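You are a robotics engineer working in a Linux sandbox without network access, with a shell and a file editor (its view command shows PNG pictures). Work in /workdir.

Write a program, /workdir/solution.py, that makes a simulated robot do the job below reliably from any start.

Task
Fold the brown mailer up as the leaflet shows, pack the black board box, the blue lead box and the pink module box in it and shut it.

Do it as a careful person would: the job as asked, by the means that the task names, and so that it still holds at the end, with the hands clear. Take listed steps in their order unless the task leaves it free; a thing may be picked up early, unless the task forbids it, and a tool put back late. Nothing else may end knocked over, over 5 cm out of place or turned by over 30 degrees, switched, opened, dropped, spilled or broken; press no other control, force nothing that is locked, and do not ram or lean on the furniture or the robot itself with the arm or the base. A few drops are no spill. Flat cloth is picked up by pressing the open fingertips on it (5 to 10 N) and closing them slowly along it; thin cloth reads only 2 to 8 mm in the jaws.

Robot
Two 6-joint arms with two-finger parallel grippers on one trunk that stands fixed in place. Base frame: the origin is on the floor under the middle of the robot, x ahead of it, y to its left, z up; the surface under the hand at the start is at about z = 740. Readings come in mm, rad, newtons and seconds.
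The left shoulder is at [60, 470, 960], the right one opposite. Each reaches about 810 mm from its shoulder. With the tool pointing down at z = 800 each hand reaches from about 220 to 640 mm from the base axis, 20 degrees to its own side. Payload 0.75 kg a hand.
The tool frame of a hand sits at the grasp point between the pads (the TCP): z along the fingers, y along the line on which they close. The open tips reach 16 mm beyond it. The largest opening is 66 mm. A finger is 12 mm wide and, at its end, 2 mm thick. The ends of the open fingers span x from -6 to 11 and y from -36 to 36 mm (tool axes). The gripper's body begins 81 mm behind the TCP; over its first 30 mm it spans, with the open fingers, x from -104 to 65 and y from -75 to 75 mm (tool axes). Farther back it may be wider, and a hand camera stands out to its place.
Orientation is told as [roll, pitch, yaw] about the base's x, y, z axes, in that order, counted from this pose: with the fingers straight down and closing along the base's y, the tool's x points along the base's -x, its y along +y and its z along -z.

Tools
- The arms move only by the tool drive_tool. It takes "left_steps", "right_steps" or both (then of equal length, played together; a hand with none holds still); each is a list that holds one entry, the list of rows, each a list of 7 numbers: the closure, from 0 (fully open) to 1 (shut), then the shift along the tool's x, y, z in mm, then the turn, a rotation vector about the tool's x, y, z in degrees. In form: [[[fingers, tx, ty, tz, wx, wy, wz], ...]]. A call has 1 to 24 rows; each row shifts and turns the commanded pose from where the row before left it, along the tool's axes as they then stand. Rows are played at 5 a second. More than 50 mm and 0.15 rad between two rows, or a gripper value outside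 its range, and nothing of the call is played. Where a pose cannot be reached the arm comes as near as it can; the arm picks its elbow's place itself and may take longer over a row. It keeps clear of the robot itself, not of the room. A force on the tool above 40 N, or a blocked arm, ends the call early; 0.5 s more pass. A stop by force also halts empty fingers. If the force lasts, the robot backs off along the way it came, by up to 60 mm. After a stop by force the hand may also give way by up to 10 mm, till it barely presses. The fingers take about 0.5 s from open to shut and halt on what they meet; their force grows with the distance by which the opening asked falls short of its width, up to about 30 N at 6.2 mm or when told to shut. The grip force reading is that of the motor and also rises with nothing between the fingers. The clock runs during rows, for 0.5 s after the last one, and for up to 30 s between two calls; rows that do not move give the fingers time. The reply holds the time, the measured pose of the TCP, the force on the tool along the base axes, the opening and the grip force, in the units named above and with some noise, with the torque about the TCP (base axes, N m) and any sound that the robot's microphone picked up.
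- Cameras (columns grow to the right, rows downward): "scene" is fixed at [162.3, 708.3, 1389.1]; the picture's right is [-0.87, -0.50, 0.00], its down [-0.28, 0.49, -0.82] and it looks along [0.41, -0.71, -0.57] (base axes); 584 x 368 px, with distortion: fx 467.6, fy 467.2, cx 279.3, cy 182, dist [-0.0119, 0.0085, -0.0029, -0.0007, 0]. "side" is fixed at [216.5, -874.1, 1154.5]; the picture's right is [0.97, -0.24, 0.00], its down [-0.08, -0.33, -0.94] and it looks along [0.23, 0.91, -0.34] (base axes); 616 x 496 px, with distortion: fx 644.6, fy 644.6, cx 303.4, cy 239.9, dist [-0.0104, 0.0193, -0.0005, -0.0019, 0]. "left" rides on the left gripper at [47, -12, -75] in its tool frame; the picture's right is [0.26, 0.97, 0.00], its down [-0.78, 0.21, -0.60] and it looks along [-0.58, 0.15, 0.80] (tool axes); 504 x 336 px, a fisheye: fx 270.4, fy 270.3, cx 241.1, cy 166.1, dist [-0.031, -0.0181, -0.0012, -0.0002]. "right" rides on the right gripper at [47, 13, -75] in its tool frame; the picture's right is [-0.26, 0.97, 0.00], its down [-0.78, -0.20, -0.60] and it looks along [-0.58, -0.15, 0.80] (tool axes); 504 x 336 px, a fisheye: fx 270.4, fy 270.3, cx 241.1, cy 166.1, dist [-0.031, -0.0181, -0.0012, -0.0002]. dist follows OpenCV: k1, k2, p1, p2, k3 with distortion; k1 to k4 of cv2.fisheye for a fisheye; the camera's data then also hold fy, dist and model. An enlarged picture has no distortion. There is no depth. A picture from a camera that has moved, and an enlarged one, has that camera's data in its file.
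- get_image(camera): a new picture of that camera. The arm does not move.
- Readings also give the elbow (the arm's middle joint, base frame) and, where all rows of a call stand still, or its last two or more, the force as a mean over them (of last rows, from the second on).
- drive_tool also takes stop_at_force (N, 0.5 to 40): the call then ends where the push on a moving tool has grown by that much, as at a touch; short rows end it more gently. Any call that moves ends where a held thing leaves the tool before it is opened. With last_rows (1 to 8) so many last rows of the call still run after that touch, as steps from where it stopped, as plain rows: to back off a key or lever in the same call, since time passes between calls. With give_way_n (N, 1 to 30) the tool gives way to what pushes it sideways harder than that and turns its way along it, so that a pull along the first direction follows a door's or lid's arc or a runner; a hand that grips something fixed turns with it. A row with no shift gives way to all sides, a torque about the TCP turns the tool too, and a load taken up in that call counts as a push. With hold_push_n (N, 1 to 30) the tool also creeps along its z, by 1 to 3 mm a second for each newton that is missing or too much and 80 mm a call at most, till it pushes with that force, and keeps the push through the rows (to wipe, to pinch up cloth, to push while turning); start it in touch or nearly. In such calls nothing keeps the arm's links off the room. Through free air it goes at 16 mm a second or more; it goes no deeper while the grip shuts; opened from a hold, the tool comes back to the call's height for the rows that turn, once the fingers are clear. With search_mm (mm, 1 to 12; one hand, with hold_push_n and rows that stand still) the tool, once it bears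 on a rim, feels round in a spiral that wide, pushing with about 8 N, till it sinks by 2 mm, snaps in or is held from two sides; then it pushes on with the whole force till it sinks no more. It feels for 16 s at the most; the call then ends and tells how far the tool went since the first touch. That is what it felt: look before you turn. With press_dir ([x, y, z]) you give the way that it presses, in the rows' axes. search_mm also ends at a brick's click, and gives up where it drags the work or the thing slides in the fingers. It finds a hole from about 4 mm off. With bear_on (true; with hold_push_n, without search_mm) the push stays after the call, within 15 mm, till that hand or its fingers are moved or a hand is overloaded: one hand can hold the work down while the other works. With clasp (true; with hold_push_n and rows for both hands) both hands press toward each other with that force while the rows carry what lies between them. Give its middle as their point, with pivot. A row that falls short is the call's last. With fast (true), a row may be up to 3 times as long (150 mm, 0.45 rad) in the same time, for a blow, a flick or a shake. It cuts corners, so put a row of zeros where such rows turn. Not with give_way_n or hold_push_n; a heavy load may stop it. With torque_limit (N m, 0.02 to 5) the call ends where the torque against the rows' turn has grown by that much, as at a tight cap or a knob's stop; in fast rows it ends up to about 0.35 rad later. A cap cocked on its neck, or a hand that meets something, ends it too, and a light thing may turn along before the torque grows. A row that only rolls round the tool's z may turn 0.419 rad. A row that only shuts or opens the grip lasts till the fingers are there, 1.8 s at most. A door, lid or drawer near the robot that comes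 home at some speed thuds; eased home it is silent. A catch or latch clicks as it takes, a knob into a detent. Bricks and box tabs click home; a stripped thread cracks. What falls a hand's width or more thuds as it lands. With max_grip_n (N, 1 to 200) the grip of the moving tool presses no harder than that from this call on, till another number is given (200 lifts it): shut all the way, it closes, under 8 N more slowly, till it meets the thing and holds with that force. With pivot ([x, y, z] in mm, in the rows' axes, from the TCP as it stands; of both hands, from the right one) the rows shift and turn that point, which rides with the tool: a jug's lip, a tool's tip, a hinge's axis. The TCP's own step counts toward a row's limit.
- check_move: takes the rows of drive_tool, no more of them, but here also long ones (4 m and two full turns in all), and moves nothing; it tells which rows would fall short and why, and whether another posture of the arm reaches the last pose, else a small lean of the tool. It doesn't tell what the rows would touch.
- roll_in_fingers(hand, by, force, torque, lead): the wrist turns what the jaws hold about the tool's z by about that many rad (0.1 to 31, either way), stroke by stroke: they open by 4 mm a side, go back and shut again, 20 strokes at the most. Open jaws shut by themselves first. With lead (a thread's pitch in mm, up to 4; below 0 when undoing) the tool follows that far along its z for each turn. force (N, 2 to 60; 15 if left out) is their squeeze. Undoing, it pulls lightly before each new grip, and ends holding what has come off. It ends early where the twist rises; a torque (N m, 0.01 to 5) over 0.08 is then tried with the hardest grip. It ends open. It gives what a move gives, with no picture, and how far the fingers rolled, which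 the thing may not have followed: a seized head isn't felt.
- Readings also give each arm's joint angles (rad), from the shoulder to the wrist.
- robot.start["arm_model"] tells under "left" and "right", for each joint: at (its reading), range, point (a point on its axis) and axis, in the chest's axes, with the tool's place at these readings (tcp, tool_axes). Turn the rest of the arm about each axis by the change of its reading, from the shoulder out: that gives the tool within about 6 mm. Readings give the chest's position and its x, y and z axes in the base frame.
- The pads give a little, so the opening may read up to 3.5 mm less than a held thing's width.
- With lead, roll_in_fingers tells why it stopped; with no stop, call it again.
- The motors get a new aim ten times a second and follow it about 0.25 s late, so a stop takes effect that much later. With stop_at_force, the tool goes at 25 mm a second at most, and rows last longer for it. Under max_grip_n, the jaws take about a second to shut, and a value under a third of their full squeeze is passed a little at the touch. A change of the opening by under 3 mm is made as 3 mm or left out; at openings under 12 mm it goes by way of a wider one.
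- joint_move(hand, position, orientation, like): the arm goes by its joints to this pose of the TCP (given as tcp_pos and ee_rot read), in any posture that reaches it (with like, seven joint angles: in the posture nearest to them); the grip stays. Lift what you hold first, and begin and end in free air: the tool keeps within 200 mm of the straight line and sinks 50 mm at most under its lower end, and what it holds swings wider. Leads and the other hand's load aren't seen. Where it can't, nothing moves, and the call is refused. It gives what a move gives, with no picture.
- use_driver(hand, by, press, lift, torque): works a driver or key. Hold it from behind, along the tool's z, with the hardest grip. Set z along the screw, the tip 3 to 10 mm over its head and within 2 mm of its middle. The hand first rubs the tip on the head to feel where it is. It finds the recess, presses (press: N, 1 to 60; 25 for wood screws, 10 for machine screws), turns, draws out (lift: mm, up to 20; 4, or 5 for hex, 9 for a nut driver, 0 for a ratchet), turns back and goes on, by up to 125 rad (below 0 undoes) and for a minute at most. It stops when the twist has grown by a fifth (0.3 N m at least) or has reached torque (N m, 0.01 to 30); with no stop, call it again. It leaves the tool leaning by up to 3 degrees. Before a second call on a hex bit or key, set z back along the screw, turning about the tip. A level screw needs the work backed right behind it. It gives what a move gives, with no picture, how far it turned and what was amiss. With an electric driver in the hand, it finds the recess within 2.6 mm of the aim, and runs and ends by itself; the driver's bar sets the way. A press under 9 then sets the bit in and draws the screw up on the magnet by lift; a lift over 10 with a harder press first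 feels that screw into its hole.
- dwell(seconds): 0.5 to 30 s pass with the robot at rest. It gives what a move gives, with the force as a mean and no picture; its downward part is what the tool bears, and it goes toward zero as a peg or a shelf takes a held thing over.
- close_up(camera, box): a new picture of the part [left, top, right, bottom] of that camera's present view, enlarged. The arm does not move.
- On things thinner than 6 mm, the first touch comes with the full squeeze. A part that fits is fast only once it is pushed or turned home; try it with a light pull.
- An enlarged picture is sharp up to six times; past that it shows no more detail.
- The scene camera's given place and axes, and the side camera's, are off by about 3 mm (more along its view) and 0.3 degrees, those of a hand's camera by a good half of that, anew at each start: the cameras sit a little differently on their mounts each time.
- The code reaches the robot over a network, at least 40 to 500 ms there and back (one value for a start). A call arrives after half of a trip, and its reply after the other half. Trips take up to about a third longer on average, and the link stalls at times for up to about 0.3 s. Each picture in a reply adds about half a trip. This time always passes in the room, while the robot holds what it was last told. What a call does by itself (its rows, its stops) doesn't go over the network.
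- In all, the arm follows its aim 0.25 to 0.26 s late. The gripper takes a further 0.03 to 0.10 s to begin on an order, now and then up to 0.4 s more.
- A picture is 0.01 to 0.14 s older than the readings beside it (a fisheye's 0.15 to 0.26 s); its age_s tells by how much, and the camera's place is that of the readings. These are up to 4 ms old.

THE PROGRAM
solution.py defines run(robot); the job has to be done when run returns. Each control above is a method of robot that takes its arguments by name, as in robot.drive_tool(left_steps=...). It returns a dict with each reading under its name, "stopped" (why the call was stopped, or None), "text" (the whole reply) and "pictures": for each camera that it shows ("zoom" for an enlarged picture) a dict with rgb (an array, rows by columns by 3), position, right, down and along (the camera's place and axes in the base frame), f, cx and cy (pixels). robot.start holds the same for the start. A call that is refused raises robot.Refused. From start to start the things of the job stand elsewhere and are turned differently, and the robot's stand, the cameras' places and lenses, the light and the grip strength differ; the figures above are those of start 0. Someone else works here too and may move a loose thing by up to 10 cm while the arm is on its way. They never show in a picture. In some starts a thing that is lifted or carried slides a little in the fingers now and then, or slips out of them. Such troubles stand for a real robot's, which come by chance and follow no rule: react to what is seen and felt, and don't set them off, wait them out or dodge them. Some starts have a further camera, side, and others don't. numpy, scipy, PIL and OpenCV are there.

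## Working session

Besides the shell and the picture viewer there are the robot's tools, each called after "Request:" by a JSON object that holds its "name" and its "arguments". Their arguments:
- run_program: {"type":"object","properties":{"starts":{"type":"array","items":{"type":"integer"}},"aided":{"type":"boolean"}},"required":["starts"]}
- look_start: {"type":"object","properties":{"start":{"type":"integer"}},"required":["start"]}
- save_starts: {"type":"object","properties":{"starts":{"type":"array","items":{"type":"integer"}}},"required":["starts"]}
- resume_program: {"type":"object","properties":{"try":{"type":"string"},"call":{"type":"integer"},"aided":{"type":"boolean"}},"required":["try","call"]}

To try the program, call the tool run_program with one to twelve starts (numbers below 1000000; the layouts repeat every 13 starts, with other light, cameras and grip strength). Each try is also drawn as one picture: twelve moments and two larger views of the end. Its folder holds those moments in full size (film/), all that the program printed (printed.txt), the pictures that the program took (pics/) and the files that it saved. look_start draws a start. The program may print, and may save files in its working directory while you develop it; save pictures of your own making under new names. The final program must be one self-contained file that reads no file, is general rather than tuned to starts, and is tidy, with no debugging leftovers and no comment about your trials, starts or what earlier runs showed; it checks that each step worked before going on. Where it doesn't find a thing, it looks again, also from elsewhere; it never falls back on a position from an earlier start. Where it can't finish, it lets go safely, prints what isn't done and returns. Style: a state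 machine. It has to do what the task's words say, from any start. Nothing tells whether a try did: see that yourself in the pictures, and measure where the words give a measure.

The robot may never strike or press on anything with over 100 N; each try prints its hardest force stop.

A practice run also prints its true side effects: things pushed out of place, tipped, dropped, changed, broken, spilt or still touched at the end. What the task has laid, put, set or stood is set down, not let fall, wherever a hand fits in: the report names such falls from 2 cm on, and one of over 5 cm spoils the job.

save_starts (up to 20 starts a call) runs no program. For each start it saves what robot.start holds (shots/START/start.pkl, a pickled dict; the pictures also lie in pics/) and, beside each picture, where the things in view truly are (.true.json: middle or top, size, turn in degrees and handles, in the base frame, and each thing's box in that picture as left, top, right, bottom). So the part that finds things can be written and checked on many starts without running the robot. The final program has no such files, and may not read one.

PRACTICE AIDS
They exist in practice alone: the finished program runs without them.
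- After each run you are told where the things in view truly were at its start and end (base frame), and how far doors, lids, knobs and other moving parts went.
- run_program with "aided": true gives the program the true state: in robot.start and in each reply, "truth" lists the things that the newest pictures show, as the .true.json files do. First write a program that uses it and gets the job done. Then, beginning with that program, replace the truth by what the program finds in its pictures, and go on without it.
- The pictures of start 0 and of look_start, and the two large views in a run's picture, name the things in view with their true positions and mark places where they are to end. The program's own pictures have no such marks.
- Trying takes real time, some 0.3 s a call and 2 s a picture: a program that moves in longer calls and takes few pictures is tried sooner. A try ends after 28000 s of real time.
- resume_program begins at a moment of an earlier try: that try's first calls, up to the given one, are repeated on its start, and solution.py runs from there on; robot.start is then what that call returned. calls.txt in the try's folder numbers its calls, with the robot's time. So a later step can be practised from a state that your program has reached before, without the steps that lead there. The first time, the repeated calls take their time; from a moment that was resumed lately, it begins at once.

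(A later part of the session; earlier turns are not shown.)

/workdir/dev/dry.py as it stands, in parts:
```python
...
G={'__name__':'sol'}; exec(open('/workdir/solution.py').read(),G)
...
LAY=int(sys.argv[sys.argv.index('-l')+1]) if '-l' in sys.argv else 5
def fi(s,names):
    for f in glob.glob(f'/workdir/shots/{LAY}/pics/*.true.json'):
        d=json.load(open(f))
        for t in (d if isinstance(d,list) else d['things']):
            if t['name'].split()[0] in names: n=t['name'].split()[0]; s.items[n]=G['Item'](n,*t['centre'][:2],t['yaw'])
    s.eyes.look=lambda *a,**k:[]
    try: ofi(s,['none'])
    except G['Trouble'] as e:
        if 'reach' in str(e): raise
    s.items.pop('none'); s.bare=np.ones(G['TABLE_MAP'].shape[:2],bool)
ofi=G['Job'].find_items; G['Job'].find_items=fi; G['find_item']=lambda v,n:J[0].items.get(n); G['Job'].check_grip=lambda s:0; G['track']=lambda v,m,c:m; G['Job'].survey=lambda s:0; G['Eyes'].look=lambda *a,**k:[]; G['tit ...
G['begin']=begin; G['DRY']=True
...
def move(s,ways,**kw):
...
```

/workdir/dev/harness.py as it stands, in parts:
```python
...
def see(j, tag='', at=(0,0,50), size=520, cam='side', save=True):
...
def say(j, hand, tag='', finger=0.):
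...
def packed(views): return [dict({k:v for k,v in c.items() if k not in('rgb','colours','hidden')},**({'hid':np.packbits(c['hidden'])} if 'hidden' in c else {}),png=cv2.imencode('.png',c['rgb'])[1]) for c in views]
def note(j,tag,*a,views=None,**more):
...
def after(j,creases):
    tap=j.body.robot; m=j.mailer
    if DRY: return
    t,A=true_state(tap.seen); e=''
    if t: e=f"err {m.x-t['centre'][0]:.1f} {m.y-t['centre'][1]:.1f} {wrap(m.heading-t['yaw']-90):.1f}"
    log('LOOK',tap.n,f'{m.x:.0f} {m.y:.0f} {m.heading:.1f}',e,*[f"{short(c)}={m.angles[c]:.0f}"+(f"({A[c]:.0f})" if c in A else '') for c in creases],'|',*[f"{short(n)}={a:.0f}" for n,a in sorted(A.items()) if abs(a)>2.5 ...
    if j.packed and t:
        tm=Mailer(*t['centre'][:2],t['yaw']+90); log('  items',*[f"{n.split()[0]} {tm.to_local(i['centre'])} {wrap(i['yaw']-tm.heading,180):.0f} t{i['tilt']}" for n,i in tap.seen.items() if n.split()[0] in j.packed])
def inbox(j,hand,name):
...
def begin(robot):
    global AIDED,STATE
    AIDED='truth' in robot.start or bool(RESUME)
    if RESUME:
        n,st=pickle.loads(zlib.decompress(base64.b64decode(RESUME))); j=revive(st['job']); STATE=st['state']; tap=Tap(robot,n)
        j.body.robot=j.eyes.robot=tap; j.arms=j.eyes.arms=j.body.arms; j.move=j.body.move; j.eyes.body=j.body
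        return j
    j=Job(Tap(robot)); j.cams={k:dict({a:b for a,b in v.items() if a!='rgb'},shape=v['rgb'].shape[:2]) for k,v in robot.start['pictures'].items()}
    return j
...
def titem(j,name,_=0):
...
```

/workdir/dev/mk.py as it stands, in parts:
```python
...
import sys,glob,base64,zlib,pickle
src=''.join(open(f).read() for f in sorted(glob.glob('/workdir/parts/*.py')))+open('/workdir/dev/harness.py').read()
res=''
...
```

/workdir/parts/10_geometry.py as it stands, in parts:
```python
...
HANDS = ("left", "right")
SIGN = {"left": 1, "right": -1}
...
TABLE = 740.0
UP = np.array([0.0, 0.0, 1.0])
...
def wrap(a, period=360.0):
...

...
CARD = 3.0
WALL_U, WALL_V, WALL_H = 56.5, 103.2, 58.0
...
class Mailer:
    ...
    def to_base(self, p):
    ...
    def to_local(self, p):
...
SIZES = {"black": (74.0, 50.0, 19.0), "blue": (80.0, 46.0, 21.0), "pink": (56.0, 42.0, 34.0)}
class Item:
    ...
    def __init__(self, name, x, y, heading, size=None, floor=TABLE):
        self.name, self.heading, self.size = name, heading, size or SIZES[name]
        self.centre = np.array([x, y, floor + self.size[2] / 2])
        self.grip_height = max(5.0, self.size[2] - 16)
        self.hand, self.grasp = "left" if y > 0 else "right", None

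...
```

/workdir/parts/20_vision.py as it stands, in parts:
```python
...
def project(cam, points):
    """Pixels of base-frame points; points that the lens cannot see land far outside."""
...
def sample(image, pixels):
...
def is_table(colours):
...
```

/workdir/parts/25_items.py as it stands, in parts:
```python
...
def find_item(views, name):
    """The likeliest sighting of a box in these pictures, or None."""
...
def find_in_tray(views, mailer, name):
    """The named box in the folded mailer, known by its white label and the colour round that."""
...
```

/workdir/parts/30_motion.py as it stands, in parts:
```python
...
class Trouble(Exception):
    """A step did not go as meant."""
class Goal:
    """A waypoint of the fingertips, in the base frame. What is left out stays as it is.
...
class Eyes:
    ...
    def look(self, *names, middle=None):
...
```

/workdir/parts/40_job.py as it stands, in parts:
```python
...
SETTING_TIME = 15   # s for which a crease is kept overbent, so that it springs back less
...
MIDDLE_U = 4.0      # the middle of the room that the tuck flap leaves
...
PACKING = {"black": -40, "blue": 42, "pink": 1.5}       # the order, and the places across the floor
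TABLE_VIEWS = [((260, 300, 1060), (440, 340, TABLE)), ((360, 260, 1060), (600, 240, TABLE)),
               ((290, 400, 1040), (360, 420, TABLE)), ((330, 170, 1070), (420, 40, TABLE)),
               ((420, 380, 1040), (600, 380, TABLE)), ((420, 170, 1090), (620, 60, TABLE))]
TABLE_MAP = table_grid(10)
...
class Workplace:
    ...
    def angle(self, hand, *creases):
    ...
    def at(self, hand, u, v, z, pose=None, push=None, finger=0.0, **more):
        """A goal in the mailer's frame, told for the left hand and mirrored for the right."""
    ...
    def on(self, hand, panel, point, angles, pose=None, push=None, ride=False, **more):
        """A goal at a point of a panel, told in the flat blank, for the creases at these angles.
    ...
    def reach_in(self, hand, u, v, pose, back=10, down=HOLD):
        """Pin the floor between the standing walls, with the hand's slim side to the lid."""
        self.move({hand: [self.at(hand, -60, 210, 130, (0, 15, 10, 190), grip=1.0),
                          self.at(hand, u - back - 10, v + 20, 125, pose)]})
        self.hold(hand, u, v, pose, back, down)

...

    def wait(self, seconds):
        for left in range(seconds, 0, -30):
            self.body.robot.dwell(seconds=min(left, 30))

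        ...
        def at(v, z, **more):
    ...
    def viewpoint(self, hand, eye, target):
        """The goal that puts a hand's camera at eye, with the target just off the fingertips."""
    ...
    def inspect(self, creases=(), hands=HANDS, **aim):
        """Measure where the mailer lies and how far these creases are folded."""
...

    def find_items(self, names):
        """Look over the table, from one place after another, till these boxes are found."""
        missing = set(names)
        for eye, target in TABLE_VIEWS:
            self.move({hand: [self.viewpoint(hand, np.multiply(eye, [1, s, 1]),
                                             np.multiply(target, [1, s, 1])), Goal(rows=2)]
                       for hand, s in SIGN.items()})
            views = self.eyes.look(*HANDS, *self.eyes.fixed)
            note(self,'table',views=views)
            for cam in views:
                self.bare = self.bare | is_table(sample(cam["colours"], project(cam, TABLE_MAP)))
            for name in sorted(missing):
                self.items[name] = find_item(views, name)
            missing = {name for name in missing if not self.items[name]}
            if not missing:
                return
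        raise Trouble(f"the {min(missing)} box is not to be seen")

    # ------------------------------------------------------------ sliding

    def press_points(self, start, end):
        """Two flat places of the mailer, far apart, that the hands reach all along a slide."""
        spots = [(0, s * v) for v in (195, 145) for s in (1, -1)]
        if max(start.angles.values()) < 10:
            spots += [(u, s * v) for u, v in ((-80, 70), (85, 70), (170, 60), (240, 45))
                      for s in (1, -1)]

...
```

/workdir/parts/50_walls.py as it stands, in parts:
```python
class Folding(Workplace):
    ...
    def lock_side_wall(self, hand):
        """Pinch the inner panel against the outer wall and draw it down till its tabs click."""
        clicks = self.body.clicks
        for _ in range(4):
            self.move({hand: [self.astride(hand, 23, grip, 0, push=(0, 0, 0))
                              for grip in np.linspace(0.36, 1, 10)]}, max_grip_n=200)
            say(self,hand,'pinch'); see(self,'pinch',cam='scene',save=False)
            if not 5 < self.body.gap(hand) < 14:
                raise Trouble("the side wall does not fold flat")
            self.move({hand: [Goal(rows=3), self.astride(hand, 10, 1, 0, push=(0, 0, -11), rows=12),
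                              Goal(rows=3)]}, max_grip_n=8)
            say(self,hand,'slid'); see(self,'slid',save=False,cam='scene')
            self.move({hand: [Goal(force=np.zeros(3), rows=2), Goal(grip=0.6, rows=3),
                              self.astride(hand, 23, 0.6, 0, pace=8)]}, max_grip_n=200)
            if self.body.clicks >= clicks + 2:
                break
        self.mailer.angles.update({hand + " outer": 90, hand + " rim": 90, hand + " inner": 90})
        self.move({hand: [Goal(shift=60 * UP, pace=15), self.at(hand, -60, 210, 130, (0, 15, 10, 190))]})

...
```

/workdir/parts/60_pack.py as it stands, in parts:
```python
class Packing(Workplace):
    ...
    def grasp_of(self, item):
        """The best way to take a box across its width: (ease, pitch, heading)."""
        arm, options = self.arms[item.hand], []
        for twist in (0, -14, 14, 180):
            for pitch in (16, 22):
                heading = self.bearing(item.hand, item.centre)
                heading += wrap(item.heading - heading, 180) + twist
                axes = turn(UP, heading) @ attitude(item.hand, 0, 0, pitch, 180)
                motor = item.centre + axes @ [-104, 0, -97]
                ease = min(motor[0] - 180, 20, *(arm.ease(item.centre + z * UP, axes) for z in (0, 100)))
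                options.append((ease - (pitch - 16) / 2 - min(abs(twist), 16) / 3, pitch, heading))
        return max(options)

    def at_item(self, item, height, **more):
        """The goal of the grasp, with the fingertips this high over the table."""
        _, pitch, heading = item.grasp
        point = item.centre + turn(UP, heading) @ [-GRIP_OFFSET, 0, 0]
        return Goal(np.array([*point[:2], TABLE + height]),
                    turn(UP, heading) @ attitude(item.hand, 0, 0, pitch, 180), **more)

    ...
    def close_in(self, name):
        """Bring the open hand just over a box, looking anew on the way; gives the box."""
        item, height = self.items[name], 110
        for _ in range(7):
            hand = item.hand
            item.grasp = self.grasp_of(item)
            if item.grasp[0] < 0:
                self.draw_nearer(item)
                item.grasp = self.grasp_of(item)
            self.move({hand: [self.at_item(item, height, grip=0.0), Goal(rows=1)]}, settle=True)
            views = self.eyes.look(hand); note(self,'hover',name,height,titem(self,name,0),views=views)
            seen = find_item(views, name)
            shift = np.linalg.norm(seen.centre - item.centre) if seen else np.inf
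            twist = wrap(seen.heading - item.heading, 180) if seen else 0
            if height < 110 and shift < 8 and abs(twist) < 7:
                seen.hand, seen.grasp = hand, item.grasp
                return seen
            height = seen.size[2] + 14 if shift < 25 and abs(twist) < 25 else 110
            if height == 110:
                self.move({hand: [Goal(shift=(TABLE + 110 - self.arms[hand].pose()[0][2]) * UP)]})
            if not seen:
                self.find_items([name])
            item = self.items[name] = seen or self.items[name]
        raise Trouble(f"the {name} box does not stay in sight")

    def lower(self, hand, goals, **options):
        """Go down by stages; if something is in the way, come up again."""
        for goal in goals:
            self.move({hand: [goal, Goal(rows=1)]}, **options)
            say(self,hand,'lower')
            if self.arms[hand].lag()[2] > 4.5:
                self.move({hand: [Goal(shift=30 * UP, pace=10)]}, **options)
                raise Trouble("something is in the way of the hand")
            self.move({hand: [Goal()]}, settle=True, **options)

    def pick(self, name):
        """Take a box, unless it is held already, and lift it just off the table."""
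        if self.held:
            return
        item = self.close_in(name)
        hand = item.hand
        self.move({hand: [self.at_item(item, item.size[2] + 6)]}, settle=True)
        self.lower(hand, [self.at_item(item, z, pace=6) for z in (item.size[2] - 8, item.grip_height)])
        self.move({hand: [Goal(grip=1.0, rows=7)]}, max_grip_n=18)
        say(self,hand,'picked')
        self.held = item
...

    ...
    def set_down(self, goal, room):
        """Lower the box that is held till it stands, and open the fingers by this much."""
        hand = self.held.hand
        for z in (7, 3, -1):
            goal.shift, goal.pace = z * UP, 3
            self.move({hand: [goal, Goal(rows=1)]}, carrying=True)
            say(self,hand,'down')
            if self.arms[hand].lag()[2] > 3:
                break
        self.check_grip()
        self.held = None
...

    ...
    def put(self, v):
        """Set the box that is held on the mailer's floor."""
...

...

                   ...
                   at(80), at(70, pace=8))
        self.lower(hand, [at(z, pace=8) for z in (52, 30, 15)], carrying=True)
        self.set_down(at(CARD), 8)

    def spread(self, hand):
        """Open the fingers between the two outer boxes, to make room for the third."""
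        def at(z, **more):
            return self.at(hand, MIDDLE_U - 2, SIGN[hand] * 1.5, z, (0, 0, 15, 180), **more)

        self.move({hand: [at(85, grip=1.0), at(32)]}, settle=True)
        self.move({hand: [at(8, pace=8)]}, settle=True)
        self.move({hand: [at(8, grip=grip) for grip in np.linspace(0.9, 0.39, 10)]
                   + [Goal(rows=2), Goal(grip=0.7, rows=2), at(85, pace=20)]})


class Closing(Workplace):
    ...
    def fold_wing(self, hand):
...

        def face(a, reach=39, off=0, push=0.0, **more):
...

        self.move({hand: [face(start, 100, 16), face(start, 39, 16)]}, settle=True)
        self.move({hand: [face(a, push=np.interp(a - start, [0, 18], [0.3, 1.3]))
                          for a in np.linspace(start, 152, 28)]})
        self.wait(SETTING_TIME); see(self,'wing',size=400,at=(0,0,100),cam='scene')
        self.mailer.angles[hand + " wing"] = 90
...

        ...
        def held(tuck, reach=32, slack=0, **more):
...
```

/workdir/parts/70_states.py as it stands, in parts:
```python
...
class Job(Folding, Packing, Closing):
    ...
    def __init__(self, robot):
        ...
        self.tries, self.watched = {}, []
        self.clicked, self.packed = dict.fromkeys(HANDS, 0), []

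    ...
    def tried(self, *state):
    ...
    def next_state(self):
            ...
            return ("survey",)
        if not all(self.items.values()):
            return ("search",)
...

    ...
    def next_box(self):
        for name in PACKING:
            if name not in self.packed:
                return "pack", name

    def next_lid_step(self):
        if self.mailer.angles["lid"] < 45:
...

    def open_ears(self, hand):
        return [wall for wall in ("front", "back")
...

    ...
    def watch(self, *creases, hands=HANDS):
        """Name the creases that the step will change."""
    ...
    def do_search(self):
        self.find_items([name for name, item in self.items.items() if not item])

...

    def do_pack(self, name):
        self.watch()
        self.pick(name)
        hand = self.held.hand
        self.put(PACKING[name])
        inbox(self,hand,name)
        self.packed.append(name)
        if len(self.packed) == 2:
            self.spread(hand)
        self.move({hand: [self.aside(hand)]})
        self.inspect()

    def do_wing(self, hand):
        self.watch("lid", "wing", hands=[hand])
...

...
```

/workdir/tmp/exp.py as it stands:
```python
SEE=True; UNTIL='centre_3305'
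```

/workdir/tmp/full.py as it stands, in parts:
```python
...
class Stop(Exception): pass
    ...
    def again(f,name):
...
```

```bash
cd /workdir && cp -r parts tmp/parts_v4 && cat > tmp/e1.py <<'EOF'
import sys; sys.path.insert(0,'dev'); from ed import *
rep('parts/25_items.py',
('''        self.centre = np.array([x, y, floor + self.size[2] / 2])
        self.grip_height = max(5.0, self.size[2] - 16)
''','''        self.floor, self.centre = floor, np.array([x, y, floor + self.size[2] / 2])
        self.grip_height = max(5.0, self.size[2] - 16)
'''))
sub('parts/40_job.py','    def find_items(self, names):','    # ------------------------------------------------------------ sliding','''    def lost(self):
        return [name for name, item in self.items.items() if not item]

    def is_inside(self, item):
        return (np.abs(self.mailer.to_local(item.centre)[:2]) < [WALL_U, WALL_V]).all()

    def look_into_tray(self, hand):
        """Look for the lost boxes from over the folded mailer's floor."""
        for v in (40, 0, -40):
            if self.lost():
                self.move({hand: [self.at(hand, -6, v, 110, (0, 0, 16, 180), grip=0.0), Goal(rows=2)]})
                views = self.eyes.look(hand); note(self,'inbox',self.lost(),views=views)
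                self.items.update({name: find_in_tray(views, self.mailer, name) for name in self.lost()})
        self.move({hand: [self.gate(hand)]})

    def find_items(self):
        """Look from one place after another till the lost boxes are found."""
        for hand in HANDS:
            if self.lost() and min(self.angle(side, "outer") for side in HANDS) > 80:
                self.move({hand: [self.gate(hand)]})
                self.look_into_tray(hand)
        for eye, target in TABLE_VIEWS:
            if not self.lost():
                return
            self.move({hand: [self.viewpoint(hand, np.multiply(eye, [1, s, 1]),
                                             np.multiply(target, [1, s, 1])), Goal(rows=2)]
                       for hand, s in SIGN.items()})
            views = self.eyes.look(*HANDS, *self.eyes.fixed)
            note(self,'table',views=views)
            for cam in views:
                self.bare = self.bare | is_table(sample(cam["colours"], project(cam, TABLE_MAP)))
            self.items.update({name: find_item(views, name) for name in self.lost()})
        if self.lost():
            raise Trouble(f"the {self.lost()[0]} box is not to be seen")

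''')
rep('parts/40_job.py',
('''        self.move({hand: [self.at(hand, -60, 210, 130, (0, 15, 10, 190), grip=1.0),
                          self.at(hand, u - back - 10, v + 20, 125, pose)]})''',
'''        self.move({hand: [self.gate(hand, grip=1.0), self.at(hand, u - back - 10, v + 20, 125, pose)]})'''),
('''        """Pin the floor between the standing walls, with the hand's slim side to the lid."""''','''        """Pin the floor between the standing walls."""'''),
('''    def wait(self, seconds):''','''    def gate(self, hand, **more):
        """The place from which a hand goes into the box, with its slim side to the lid."""
        return self.at(hand, -60, 210, 130, (0, 15, 10, 190), **more)

    def wait(self, seconds):'''))
rep('parts/50_walls.py',
('self.at(hand, -60, 210, 130, (0, 15, 10, 190))]})','self.gate(hand)]})'))
rep('parts/60_pack.py',
('self.at(hand, -60, 210, 130, (0, 15, 10, 190), grip=1.0)','self.gate(hand, grip=1.0)'),
('''        arm, options = self.arms[item.hand], []
''','''        if self.is_inside(item):
            twist = wrap(item.heading - self.mailer.heading, 180)
            return 0, 16, self.mailer.heading + np.clip(twist, -15, 15)
        arm, options = self.arms[item.hand], []
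'''),
('with the fingertips this high over the table."""','with the fingertips this high over what the box lies on."""'),
('TABLE + height]),','item.floor + height]),'),
('''                item.grasp = self.grasp_of(item)
            self.move({hand: [self.at_item(item, height, grip=0.0), Goal(rows=1)]}, settle=True)
            views = self.eyes.look(hand); note(self,'hover',name,height,titem(self,name,0),views=views)
            seen = find_item(views, name)
''','''                item.grasp = self.grasp_of(item)
            inside = self.is_inside(item)
            if inside and height == 110:
                self.move({hand: [self.gate(hand)]})
            self.move({hand: [self.at_item(item, height, grip=0.0), Goal(rows=1)]}, settle=True)
            views = self.eyes.look(hand); note(self,'hover',name,height,titem(self,name,0),views=views)
            seen = find_in_tray(views, self.mailer, name) if inside else find_item(views, name)
'''),
('''            if not seen:
                self.find_items([name])
            item = self.items[name] = seen or self.items[name]
''','''            if inside and height == 110:
                self.move({hand: [self.gate(hand)]})
            self.items[name] = seen
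            self.find_items()
            item = self.items[name]
'''),
)
sub('parts/60_pack.py','    def lower(self, hand','    def pick(self','''    def sink(self, hand, goal, **options):
        """Go down to a goal, aiming off by the lag so far; gives how far the hand was held up."""
        lag = self.arms[hand].lag()
        goal.shift = goal.shift - lag
        self.move({hand: [goal, Goal(rows=1)]}, **options)
        say(self,hand,'lower')
        return (self.arms[hand].lag() - lag)[2]

    def lower(self, hand, goals, **options):
        """Go down by stages; if something is in the way, come up again."""
        for goal in goals:
            if self.sink(hand, goal, **options) > 5:
                self.move({hand: [Goal(shift=30 * UP, pace=10)]}, **options)
                raise Trouble("something is in the way of the hand")

''')
rep('parts/60_pack.py',
('''        self.move({hand: [Goal(grip=1.0, rows=7)]}, max_grip_n=18)''','''        self.move({hand: [self.at_item(item, item.grip_height)]}, settle=True)
        self.move({hand: [Goal(grip=1.0, rows=7)]}, max_grip_n=18)'''),
('''        for z in (7, 3, -1):
            goal.shift, goal.pace = z * UP, 3
            self.move({hand: [goal, Goal(rows=1)]}, carrying=True)
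            say(self,hand,'down')
            if self.arms[hand].lag()[2] > 3:
                break
''','''        for z in (6, 1, -4):
            goal.shift, goal.pace = z * UP, 3
            if self.sink(hand, goal, carrying=True) > 2.5:
                break
'''),
('''        self.lower(hand, [at(z, pace=8) for z in (52, 30, 15)], carrying=True)
        self.set_down(at(CARD), 8)
''','''        self.lower(hand, [at(z, pace=8) for z in (58, 45, 32, 16)], carrying=True)
        self.items[item.name] = None
        self.set_down(at(CARD), 8)
'''),
('''        self.move({hand: [at(85, grip=1.0), at(32)]}, settle=True)
        self.move({hand: [at(8, pace=8)]}, settle=True)
        self.move({hand: [at(8, grip=grip) for grip in np.linspace(0.9, 0.39, 10)]
                   + [Goal(rows=2), Goal(grip=0.7, rows=2), at(85, pace=20)]})
''','''        self.move({hand: [self.gate(hand, grip=1.0), at(110), at(55)]}, settle=True)
        self.lower(hand, [at(z, pace=8) for z in (43, 32, 10)])
        self.move({hand: [*(Goal(grip=grip) for grip in np.linspace(0.9, 0.25, 12)), Goal(rows=2),
                          Goal(grip=0.7, rows=2), at(110, pace=20), self.gate(hand)]})
'''))
rep('parts/70_states.py',
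('''        if not all(self.items.values()):''','''        if self.lost():'''),
('''        self.find_items([name for name, item in self.items.items() if not item])''','''        self.find_items()'''),
('''        for name in PACKING:
            if name not in self.packed:
                return "pack", name
''','''        for name in PACKING:
            if name not in self.packed and not self.is_in_place(name):
                return "pack", name
            self.packed.add(name)
'''),
('dict.fromkeys(HANDS, 0), []','dict.fromkeys(HANDS, 0), set()'),
('''    def open_ears(self, hand):''','''    def is_in_place(self, name):
        item, slack = self.items[name], 4 * self.tried("pack", name) ** 2
        miss = self.mailer.to_local(item.centre)[1] - PACKING[name]
        twist = wrap(item.heading - self.mailer.heading, 180)
        return not self.held and self.is_inside(item) and max(abs(miss), abs(twist)) < 8 + slack

    def open_ears(self, hand):'''))
sub('parts/70_states.py','    def do_pack(self','    def do_wing','''    def do_pack(self, name):
        self.watch()
        if len(self.packed) == 2 and not self.held and not self.is_inside(self.items[name]):
            self.spread(self.items[name].hand)
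        self.pick(name)
        hand = self.held.hand
        self.put(PACKING[name] + (0, -4, 4, 0)[self.tried("pack", name) - 1])
        self.look_into_tray(hand)
        self.inspect()

''')
rep('dev/dry.py',
("def fi(s,names):\n","def fi(s):\n    names=s.lost()\n    if not names: return\n    s.items['none']=None\n"),
("try: ofi(s,['none'])","try: ofi(s)"),
("G['Job'].check_grip=","G['find_in_tray']=lambda v,m,n:G['Item'](n,*m.to_base([4,G['PACKING'][n],0])[:2],m.heading,floor=743) if n in G['PACKING'] else None; G['Job'].check_grip="))
EOF
python3 tmp/e1.py && echo "" | python3 dev/mk.py && python3 dev/dry.py -b -l 5 | grep "plate\|FAIL\|ok\|lim\|DONE\|spread\|tray" | grep -v jump | tail -20
```

```text
Traceback (most recent call last):
  File "/workdir/tmp/e1.py", line 2, in <module>
    rep('parts/25_items.py',
    ~~~^^^^^^^^^^^^^^^^^^^^^
  File "/workdir/dev/ed.py", line 4, in rep
    assert a in s,a; s=s.replace(a,b)
           ^^^^^^
AssertionError:         self.centre = np.array([x, y, floor + self.size[2] / 2])
        self.grip_height = max(5.0, self.size[2] - 16)
```

```bash
cd /workdir && grep -n "class Item" -A14 parts/*.py | cut -c1-140; grep -n "^def \|^class \|^[A-Z_]* = " parts/20_vision.py parts/25_items.py | cut -c1-120
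```

```text
parts/10_geometry.py:245:class Item:
parts/10_geometry.py-246-    """A box that lies flat; heading is that of its long side."""
parts/10_geometry.py-247-
parts/10_geometry.py-248-    def __init__(self, name, x, y, heading, size=None, floor=TABLE):
parts/10_geometry.py-249-        self.name, self.heading, self.size = name, heading, size or SIZES[name]
parts/10_geometry.py-250-        self.centre = np.array([x, y, floor + self.size[2] / 2])
parts/10_geometry.py-251-        self.grip_height = max(5.0, self.size[2] - 16)
parts/10_geometry.py-252-        self.hand, self.grasp = "left" if y > 0 else "right", None
parts/10_geometry.py-253-
parts/10_geometry.py-254-    def corners(self):
parts/10_geometry.py-255-        spans = np.array([(a, b, 0) for a in (-0.5, 0.5) for b in (-0.5, 0.5)]) * self.size
parts/10_geometry.py-256-        return (self.centre + spans @ turn(UP, self.heading).T)[:, :2]
parts/20_vision.py:5:FINGER_SECTIONS = [(19, (-6, 9), (-1.5, 4)), (-14, (-17, 18), (1, 19)), (-44, (-30, 26), (4, 36)),
parts/20_vision.py:9:def project(cam, points):
parts/20_vision.py:31:def moved_camera(cam, rot, shift):
parts/20_vision.py:37:def nudged_camera(cam, nudge):
parts/20_vision.py:44:def sample(image, pixels):
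parts/20_vision.py:50:def grown(mask, cells):
parts/20_vision.py:54:def table_grid(step, xs=(150, 780), ys=(-600, 460), z=TABLE):
parts/20_vision.py:59:def table_colour(cam):
parts/20_vision.py:69:def balanced(cam, white):
parts/20_vision.py:77:def brownness(colours):
parts/20_vision.py:81:def is_card(colours):
parts/20_vision.py:87:def is_table(colours):
parts/20_vision.py:91:def find_blank(views):
parts/20_vision.py:118:def silhouette(cam, frames):
parts/20_vision.py:129:class Contour:
parts/20_vision.py:199:def fit_contours(model, spreads, reaches, start=None):
parts/25_items.py:3:def hidden_pixels(cam, tcp, axes, gap):
parts/25_items.py:15:def has_colour(name, colours):
parts/25_items.py:26:def item_outline(cam, x, y, heading, size):
parts/25_items.py:34:def beyond_outline(outline, points):
parts/25_items.py:40:def fit_item(cam, name, rim):
parts/25_items.py:55:def sightings(cam, name):
parts/25_items.py:84:def find_item(views, name):
parts/25_items.py:92:def find_in_tray(views, mailer, name):
```

```bash
cd /workdir && sed -i "s#^rep('parts/25_items.py',#rep('parts/10_geometry.py',#" tmp/e1.py && python3 - <<'EOF'
s=open('/workdir/tmp/e1.py').read()
s=s.replace("""        self.items[item.name] = None
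        self.set_down(at(CARD), 8)
""","""        self.set_down(at(CARD), 8)
        self.items[item.name] = None
""")
open('/workdir/tmp/e1.py','w').write(s)
EOF
python3 tmp/e1.py && echo "" | python3 dev/mk.py 061_start4 pack_black1 && python3 dev/dry.py -b -l 4 | grep "plate\|FAIL\|ok\|lim\|DONE\|spread\|tray" | grep -v jump | tail -20
```

```text
061_start4 call 506
DRY FAIL AttributeError("'Item' object has no attribute 'floor'") [('run', 2080), ('work', 1771), ('do_pack', 1939), ('pick', 1552), ('close_in', 1515), ('at_item', 1481)]
```

```bash
cd /workdir && python3 - <<'EOF'
import sys; sys.path.insert(0,'dev'); from ed import *
rep('dev/harness.py',("j.eyes.body=j.body\n","j.eyes.body=j.body; j.packed=set(j.packed)\n        for i in j.items.values():\n            if i and not hasattr(i,'floor'): i.floor=TABLE\n"),
("if n.split()[0] in j.packed])","if n.split()[0] in SIZES and 'box' in n and abs(tm.to_local(i['centre'])[1])<110])"),
("if j.packed and t:","if t and j.tried('pack','black'):"))
EOF
echo "" | python3 dev/mk.py 061_start4 pack_black1 && python3 dev/dry.py -b -l 4 | grep "plate\|FAIL\|ok\|lim\|DONE\|spread\|tray" | grep -v jump | tail -20
```

```text
061_start4 call 506
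ALL DONE
dry ok
```

```bash
cd /workdir && python3 - <<'EOF'
import sys; sys.path.insert(0,'dev'); from ed import *
rep('parts/60_pack.py',("""face(start, 39, 16)]}, settle=True)
""","""face(start, 39, 16)]}, settle=True)
        say(self,hand,f'wing from {start:.0f}'); see(self,'wing0',size=400,at=(0,0,100),cam='scene')
"""),("self.wait(SETTING_TIME); see(self,'wing',","self.wait(SETTING_TIME); say(self,hand,'swept'); see(self,'wing',"))
EOF
echo "SEE=True; UNTIL='lid'" | python3 dev/mk.py 061_start4 pack_black1
```

```text
061_start4 call 506
```

Request:
{"name": "resume_program", "arguments": {"try": "061_start4", "call": 506, "aided": true}}

```text
start 4: the program ran to its end; ended at 1557 s after 202 calls; force stops 0; side effects: none; picture: runs/063_start4/film.png
truly, at the start (base frame, mm): brown mailer middle [398.0, -119.0, 741.0], turned -111.0 degrees; black board box middle [574.0, -363.0, 749.0], turned -156.0 degrees; brown mailer inside top [401.0, -120.0, 743.0], turned -111.0 degrees; blue lead box middle [557.0, 314.0, 750.0], turned -136.0 degrees; pink module box middle [446.0, -351.0, 757.0], turned 108.0 degrees; brown mailer left front ear middle [363.0, 28.0, 741.0], turned to -0.0 degrees (shut 90.0, open 0.0); brown mailer right inner wall middle [328.0, -303.0, 741.0], turned to 0.0 degrees (shut 90.0, open 0.0); brown mailer right wall top middle [339.0, -273.0, 741.0], turned to 0.0 degrees (shut 90.0, open 0.0); brown mailer right back ear middle [432.0, -265.0, 741.0], turned to 0.0 degrees (shut 90.0, open 0.0); brown mailer right outer wall middle [351.0, -243.0, 741.0], turned to -0.0 degrees (shut 90.0, open 0.0); brown mailer left wall top middle [456.0, 35.0, 741.0], turned to 0.0 degrees (shut 90.0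, open 0.0); brown mailer left outer wall middle [445.0, 5.0, 741.0], turned to -0.0 degrees (shut 90.0, open 0.0); brown mailer left inner wall middle [467.0, 65.0, 741.0], turned to 0.0 degrees (shut 90.0, open 0.0); brown mailer right lid wing middle [517.0, -285.0, 741.0], turned to 0.0 degrees (shut 90.0, open 0.0); brown mailer front wall middle [318.0, -89.0, 741.0], turned to 0.0 degrees (shut 90.0, open 0.0); brown mailer right front ear middle [275.0, -206.0, 741.0], turned to -0.0 degrees (shut 90.0, open 0.0)
truly, at the end (base frame, mm): brown mailer middle [406.0, -19.0, 741.0], turned -88.0 degrees; black board box middle [415.0, -77.0, 752.0], turned 8.0 degrees; brown mailer inside top [410.0, -19.0, 743.0], turned -88.0 degrees; blue lead box middle [412.0, 39.0, 753.0], turned 174.0 degrees; pink module box middle [406.0, -19.0, 760.0], turned -178.0 degrees; brown mailer left lid wing middle [442.0, 74.0, 856.0], turned to 91.6 degrees (shut 90.0, open 0.0); brown mailer right lid wing middle [447.0, -110.0, 856.0], turned to 88.8 degrees (shut 90.0, open 0.0); brown mailer tuck flap middle [469.0, -17.0, 935.0], turned to 0.1 degrees (shut 90.0, open 0.0); brown mailer right wall top middle [409.0, -119.0, 799.0], turned to 92.5 degrees (shut 90.0, open 0.0); brown mailer left wall top middle [403.0, 81.0, 799.0], turned to 92.6 degrees (shut 90.0, open 0.0); brown mailer lid middle [466.0, -17.0, 854.0], turned to -1.4 degrees (shut 90.0, open 0.0); brown mailer right front ear middle [377.0, -120.0, 769.0], turned to 89.5 degrees (shut 90.0, open 0.0); brown mailer left front ear middle [371.0, 80.0, 769.0], turned to 89.5 degrees (shut 90.0, open 0.0); brown mailer right outer wall middle [409.0, -123.0, 771.0], turned to 89.5 degrees (shut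 90.0, open 0.0); brown mailer right inner wall middle [409.0, -115.0, 771.0], turned to 86.8 degrees (shut 90.0, open 0.0); brown mailer left outer wall middle [403.0, 84.0, 771.0], turned to 89.5 degrees (shut 90.0, open 0.0)
truly, parts that move: brown mailer left front ear turns from 90 (shut) to 0 (open) degrees: -0 at the start, -48.6 to 158.8 on the way, 89.5 at the end; brown mailer right inner wall turns from 90 (shut) to 0 (open) degrees: 0 at the start, -0.1 to 109.4 on the way, 86.8 at the end; brown mailer right wall top turns from 90 (shut) to 0 (open) degrees: 0 at the start, -0.2 to 98.6 on the way, 92.5 at the end; brown mailer right back ear turns from 90 (shut) to 0 (open) degrees: 0 at the start, -74 to 148.5 on the way, 89.5 at the end; brown mailer right outer wall turns from 90 (shut) to 0 (open) degrees: -0 at the start, -0.1 to 90.5 on the way, 89.5 at the end; brown mailer left wall top turns from 90 (shut) to 0 (open) degrees: 0 at the start, -0.7 to 98.9 on the way, 92.6 at the end; brown mailer left outer wall turns from 90 (shut) to 0 (open) degrees: -0 at the start, -0.1 to 90.4 on the way, 89.5 at the end; brown mailer left inner wall turns from 90 (shut) to 0 (open) degrees: 0 at the start, 0 to 110.9 on the way, 86.7 at the end
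 .. lid1
```

```bash
cd /workdir && grep -v "^table\|   find\|^hover" runs/063_start4/log.txt | sed 's/ F \[.*gap/ gap/; s/^ *//' | cut -c1-130
```

```text
MARK pack_black1 506 t=0
lower r [ 123.3 -414.     7.9] lag [-0.2  1.9 -3.3] gap 65.9
lower r [ 124.9 -415.1    5.3] lag [ 0.4  3.6 -3. ] gap 65.9
picked r [ 122.5 -417.3    3.1] lag [-1.8 -0.6 -1.9] gap 49.2
lower r [ -2.9 -41.7  56.4] lag [-0.2 -1.8 -6.4] gap 49.2
lower r [ -0.8 -40.2  51.6] lag [ 1.  -2.  -4.8] gap 49.2
lower r [ -2.  -41.7  35.4] lag [ 1.  -3.6 -6.4] gap 49.2
lower r [  0.1 -38.3  23. ] lag [ 3.1 -1.9 -4.5] gap 49.2
lower r [ -4.4 -41.9  12.7] lag [ 0.7 -3.8 -5.8] gap 49.2
lower r [ -2.4 -40.7   9.4] lag [ 0.2 -4.5 -5.4] gap 49.2
lower r [ -0.8 -39.1   6.3] lag [ 1.4 -3.6 -3.1] gap 49.2
inbox ['black']
tray black 1995 1.0 [  6. -39.] 0
LOOK 553 405 -19 1.5 err 2.1 -1.8 -0.5 | LFE=90 LI=87 RFE=90 RI=87
items black [  5.6 -40.2  12. ] 0 t0
MARK pack_blue1 553 t=1274
lower l [ 72.1 339.9  13.4] lag [ 0.1 -4.5  0.9] gap 65.9
lower l [ 74.  345.1   5.1] lag [ 1.6 -3.   1.1] gap 65.9
picked l [ 70.7 343.1   4.4] lag [-1.8 -0.5 -0.6] gap 44.8
lower l [-1.6 42.3 61.8] lag [ 2.1  1.4 -0.7] gap 44.8
lower l [-2.4 41.  49. ] lag [ 1.7  0.5 -1.7] gap 44.8
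lower l [-1.7 40.1 38.3] lag [ 2.  -1.5 -0.4] gap 44.8
lower l [-1.3 42.5 21.3] lag [ 2.7 -1.  -0.1] gap 44.8
lower l [-2.4 45.7 11.2] lag [ 2.3  2.7 -2.9] gap 44.8
lower l [-1.9 40.4 10.1] lag [ 2.4  1.2 -1.8] gap 44.8
lower l [-2.1 38.9  6.9] lag [ 2.3 -1.9  1.1] gap 44.8
inbox ['blue']
tray blue 2052 0.0 [  7.  -39.5] 0
tray blue 1920 1.0 [ 5.5 37.5] 0
LOOK 599 405 -19 1.4 err 2.2 -1.8 -0.6 | LFE=90 LI=87 RFE=90 RI=87
items black [  5.6 -40.2  12. ] 0 t0 blue [ 5.3 36.8 13. ] 0 t0
MARK pack_pink1 599 t=1335
lower r [ 0.6 -2.  35.1] lag [-1.7 -3.3 -6.9] gap 0.0
lower r [ 4.4  2.4 34.8] lag [ 0.7 -2.5 -4.1] gap 0.0
lower r [1.8 1.3 8.7] lag [ 0.6 -2.7 -5.5] gap 0.0
lower r [  15.9 -417.4   21.2] lag [-3.3  1.3 -5.5] gap 65.5
lower r [  23.8 -416.9   19.7] lag [ 1.7  2.3 -3.8] gap 65.5
picked r [  18.2 -416.7   16.9] lag [-0.7  1.3 -1.1] gap 41.1
lower r [-2.2 -2.2 70.2] lag [-0.3 -3.5 -5.3] gap 41.1
lower r [-1.1  0.6 62.9] lag [ 0.6 -4.4 -5.4] gap 41.1
lower r [-1.7  0.4 48.7] lag [ 0.9 -5.5 -6.7] gap 41.1
lower r [-3.   1.7 34.8] lag [-0.1 -5.3 -5.9] gap 41.1
lower r [-2.9  2.4 25.7] lag [-1.  -4.4 -7.2] gap 41.1
lower r [-0.6  2.  23.5] lag [ 0.4 -3.9 -5.8] gap 41.1
lower r [-0.9  1.2 19.5] lag [ 1.6 -4.2 -3.3] gap 41.1
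inbox ['pink']
tray pink 1533 0.0 [12.3 49.8] -8
tray pink 1189 0.86 [3. 2.] 0
tray pink 1801 0.0 [  7.9 -57.8] 6
LOOK 656 406 -19 1.5 err 2.6 -1.4 -0.5 | LFE=90 LI=87 RFE=90 RI=87
items black [  7.  -58.3  12. ] 6 t0 blue [ 8.  56.8 13. ] -8 t0 pink [ 2.   0.9 20. ] 0 t0
MARK wing_right1 656 t=1424
wing from -4 r [  84.5 -128.3  113.6] lag [-0.6  0.2 -0.7] gap 0.0
T 0 wing0 (404.0, -19.0, 741.0, 2.0, 0) back=89 front=89 LBE=90 LFE=90 LI=87 LO=90 LR=93 RBE=90 RI=87 RO=88 RR=92 RW=-4
swept r [ 39.5 -61.5 111.7] lag [ 4.2 -2.3 -3. ] gap 0.0
T 1 wing (404.0, -19.0, 741.0, 2.0, 0) back=89 front=90 LFE=90 LI=87 LO=90 LR=93 lid=-3 RBE=90 RI=87 RO=90 RR=92 RW=149
LOOK 682 408 -22 1.5 err 2.6 -1.6 -0.5 lid=-2(-1) RW=89(89) | LFE=90 LI=87 RFE=90 RI=87
items black [  7.  -58.3  12. ] 6 t0 blue [ 8.  56.8 13. ] -8 t0 pink [ 2.   0.9 20. ] 0 t0
MARK wing_left1 682 t=1488
wing from 0 l [ 82.8 129.3 114. ] lag [-0.8 -1.3  0.5] gap 0.0
T 2 wing0 (405.0, -20.0, 741.0, 2.0, 0) back=89 front=90 LBE=90 LO=90 LR=93 RBE=90 RFE=90 RI=87 RO=90 RR=92
swept l [ 41.3  60.  116.7] lag [4.3 0.8 1.4] gap 0.0
T 3 wing (405.0, -20.0, 741.0, 2.0, 0) back=89 front=90 LBE=90 LI=87 LO=90 LR=93 LW=153 lid=-3 RFE=90 RI=87 RO=90 RR=92
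LOOK 708 409 -21 1.6 err 2.7 -1.5 -0.4 lid=-2(-1) LW=94(92) | LFE=90 LI=87 RFE=90 RI=87
items black [  7.  -58.3  12. ] 6 t0 blue [ 8.  57.8 13. ] -8 t0 pink [ 0.  0. 20.] 0 t0
MARK lid1 708 t=1556
real 145.59570240974426
```

```bash
cd /workdir && python3 - <<'EOF'
import sys; sys.path.insert(0,'dev'); from ed import *
rep('parts/60_pack.py',("self.at(hand, MIDDLE_U - 2, SIGN[hand] * 1.5, z, (0, 0, 15, 180), **more)",'self.at(hand, MIDDLE_U + 3, SIGN[hand] * PACKING["pink"], z, (0, 0, 15, 180), **more)'),
("for z in (43, 32, 10)])","for z in (43, 32, 11)])"),("np.linspace(0.9, 0.25, 12)","np.linspace(0.9, 0.36, 11)"))
EOF
echo "" | python3 dev/mk.py
```

```text
(no output)
```

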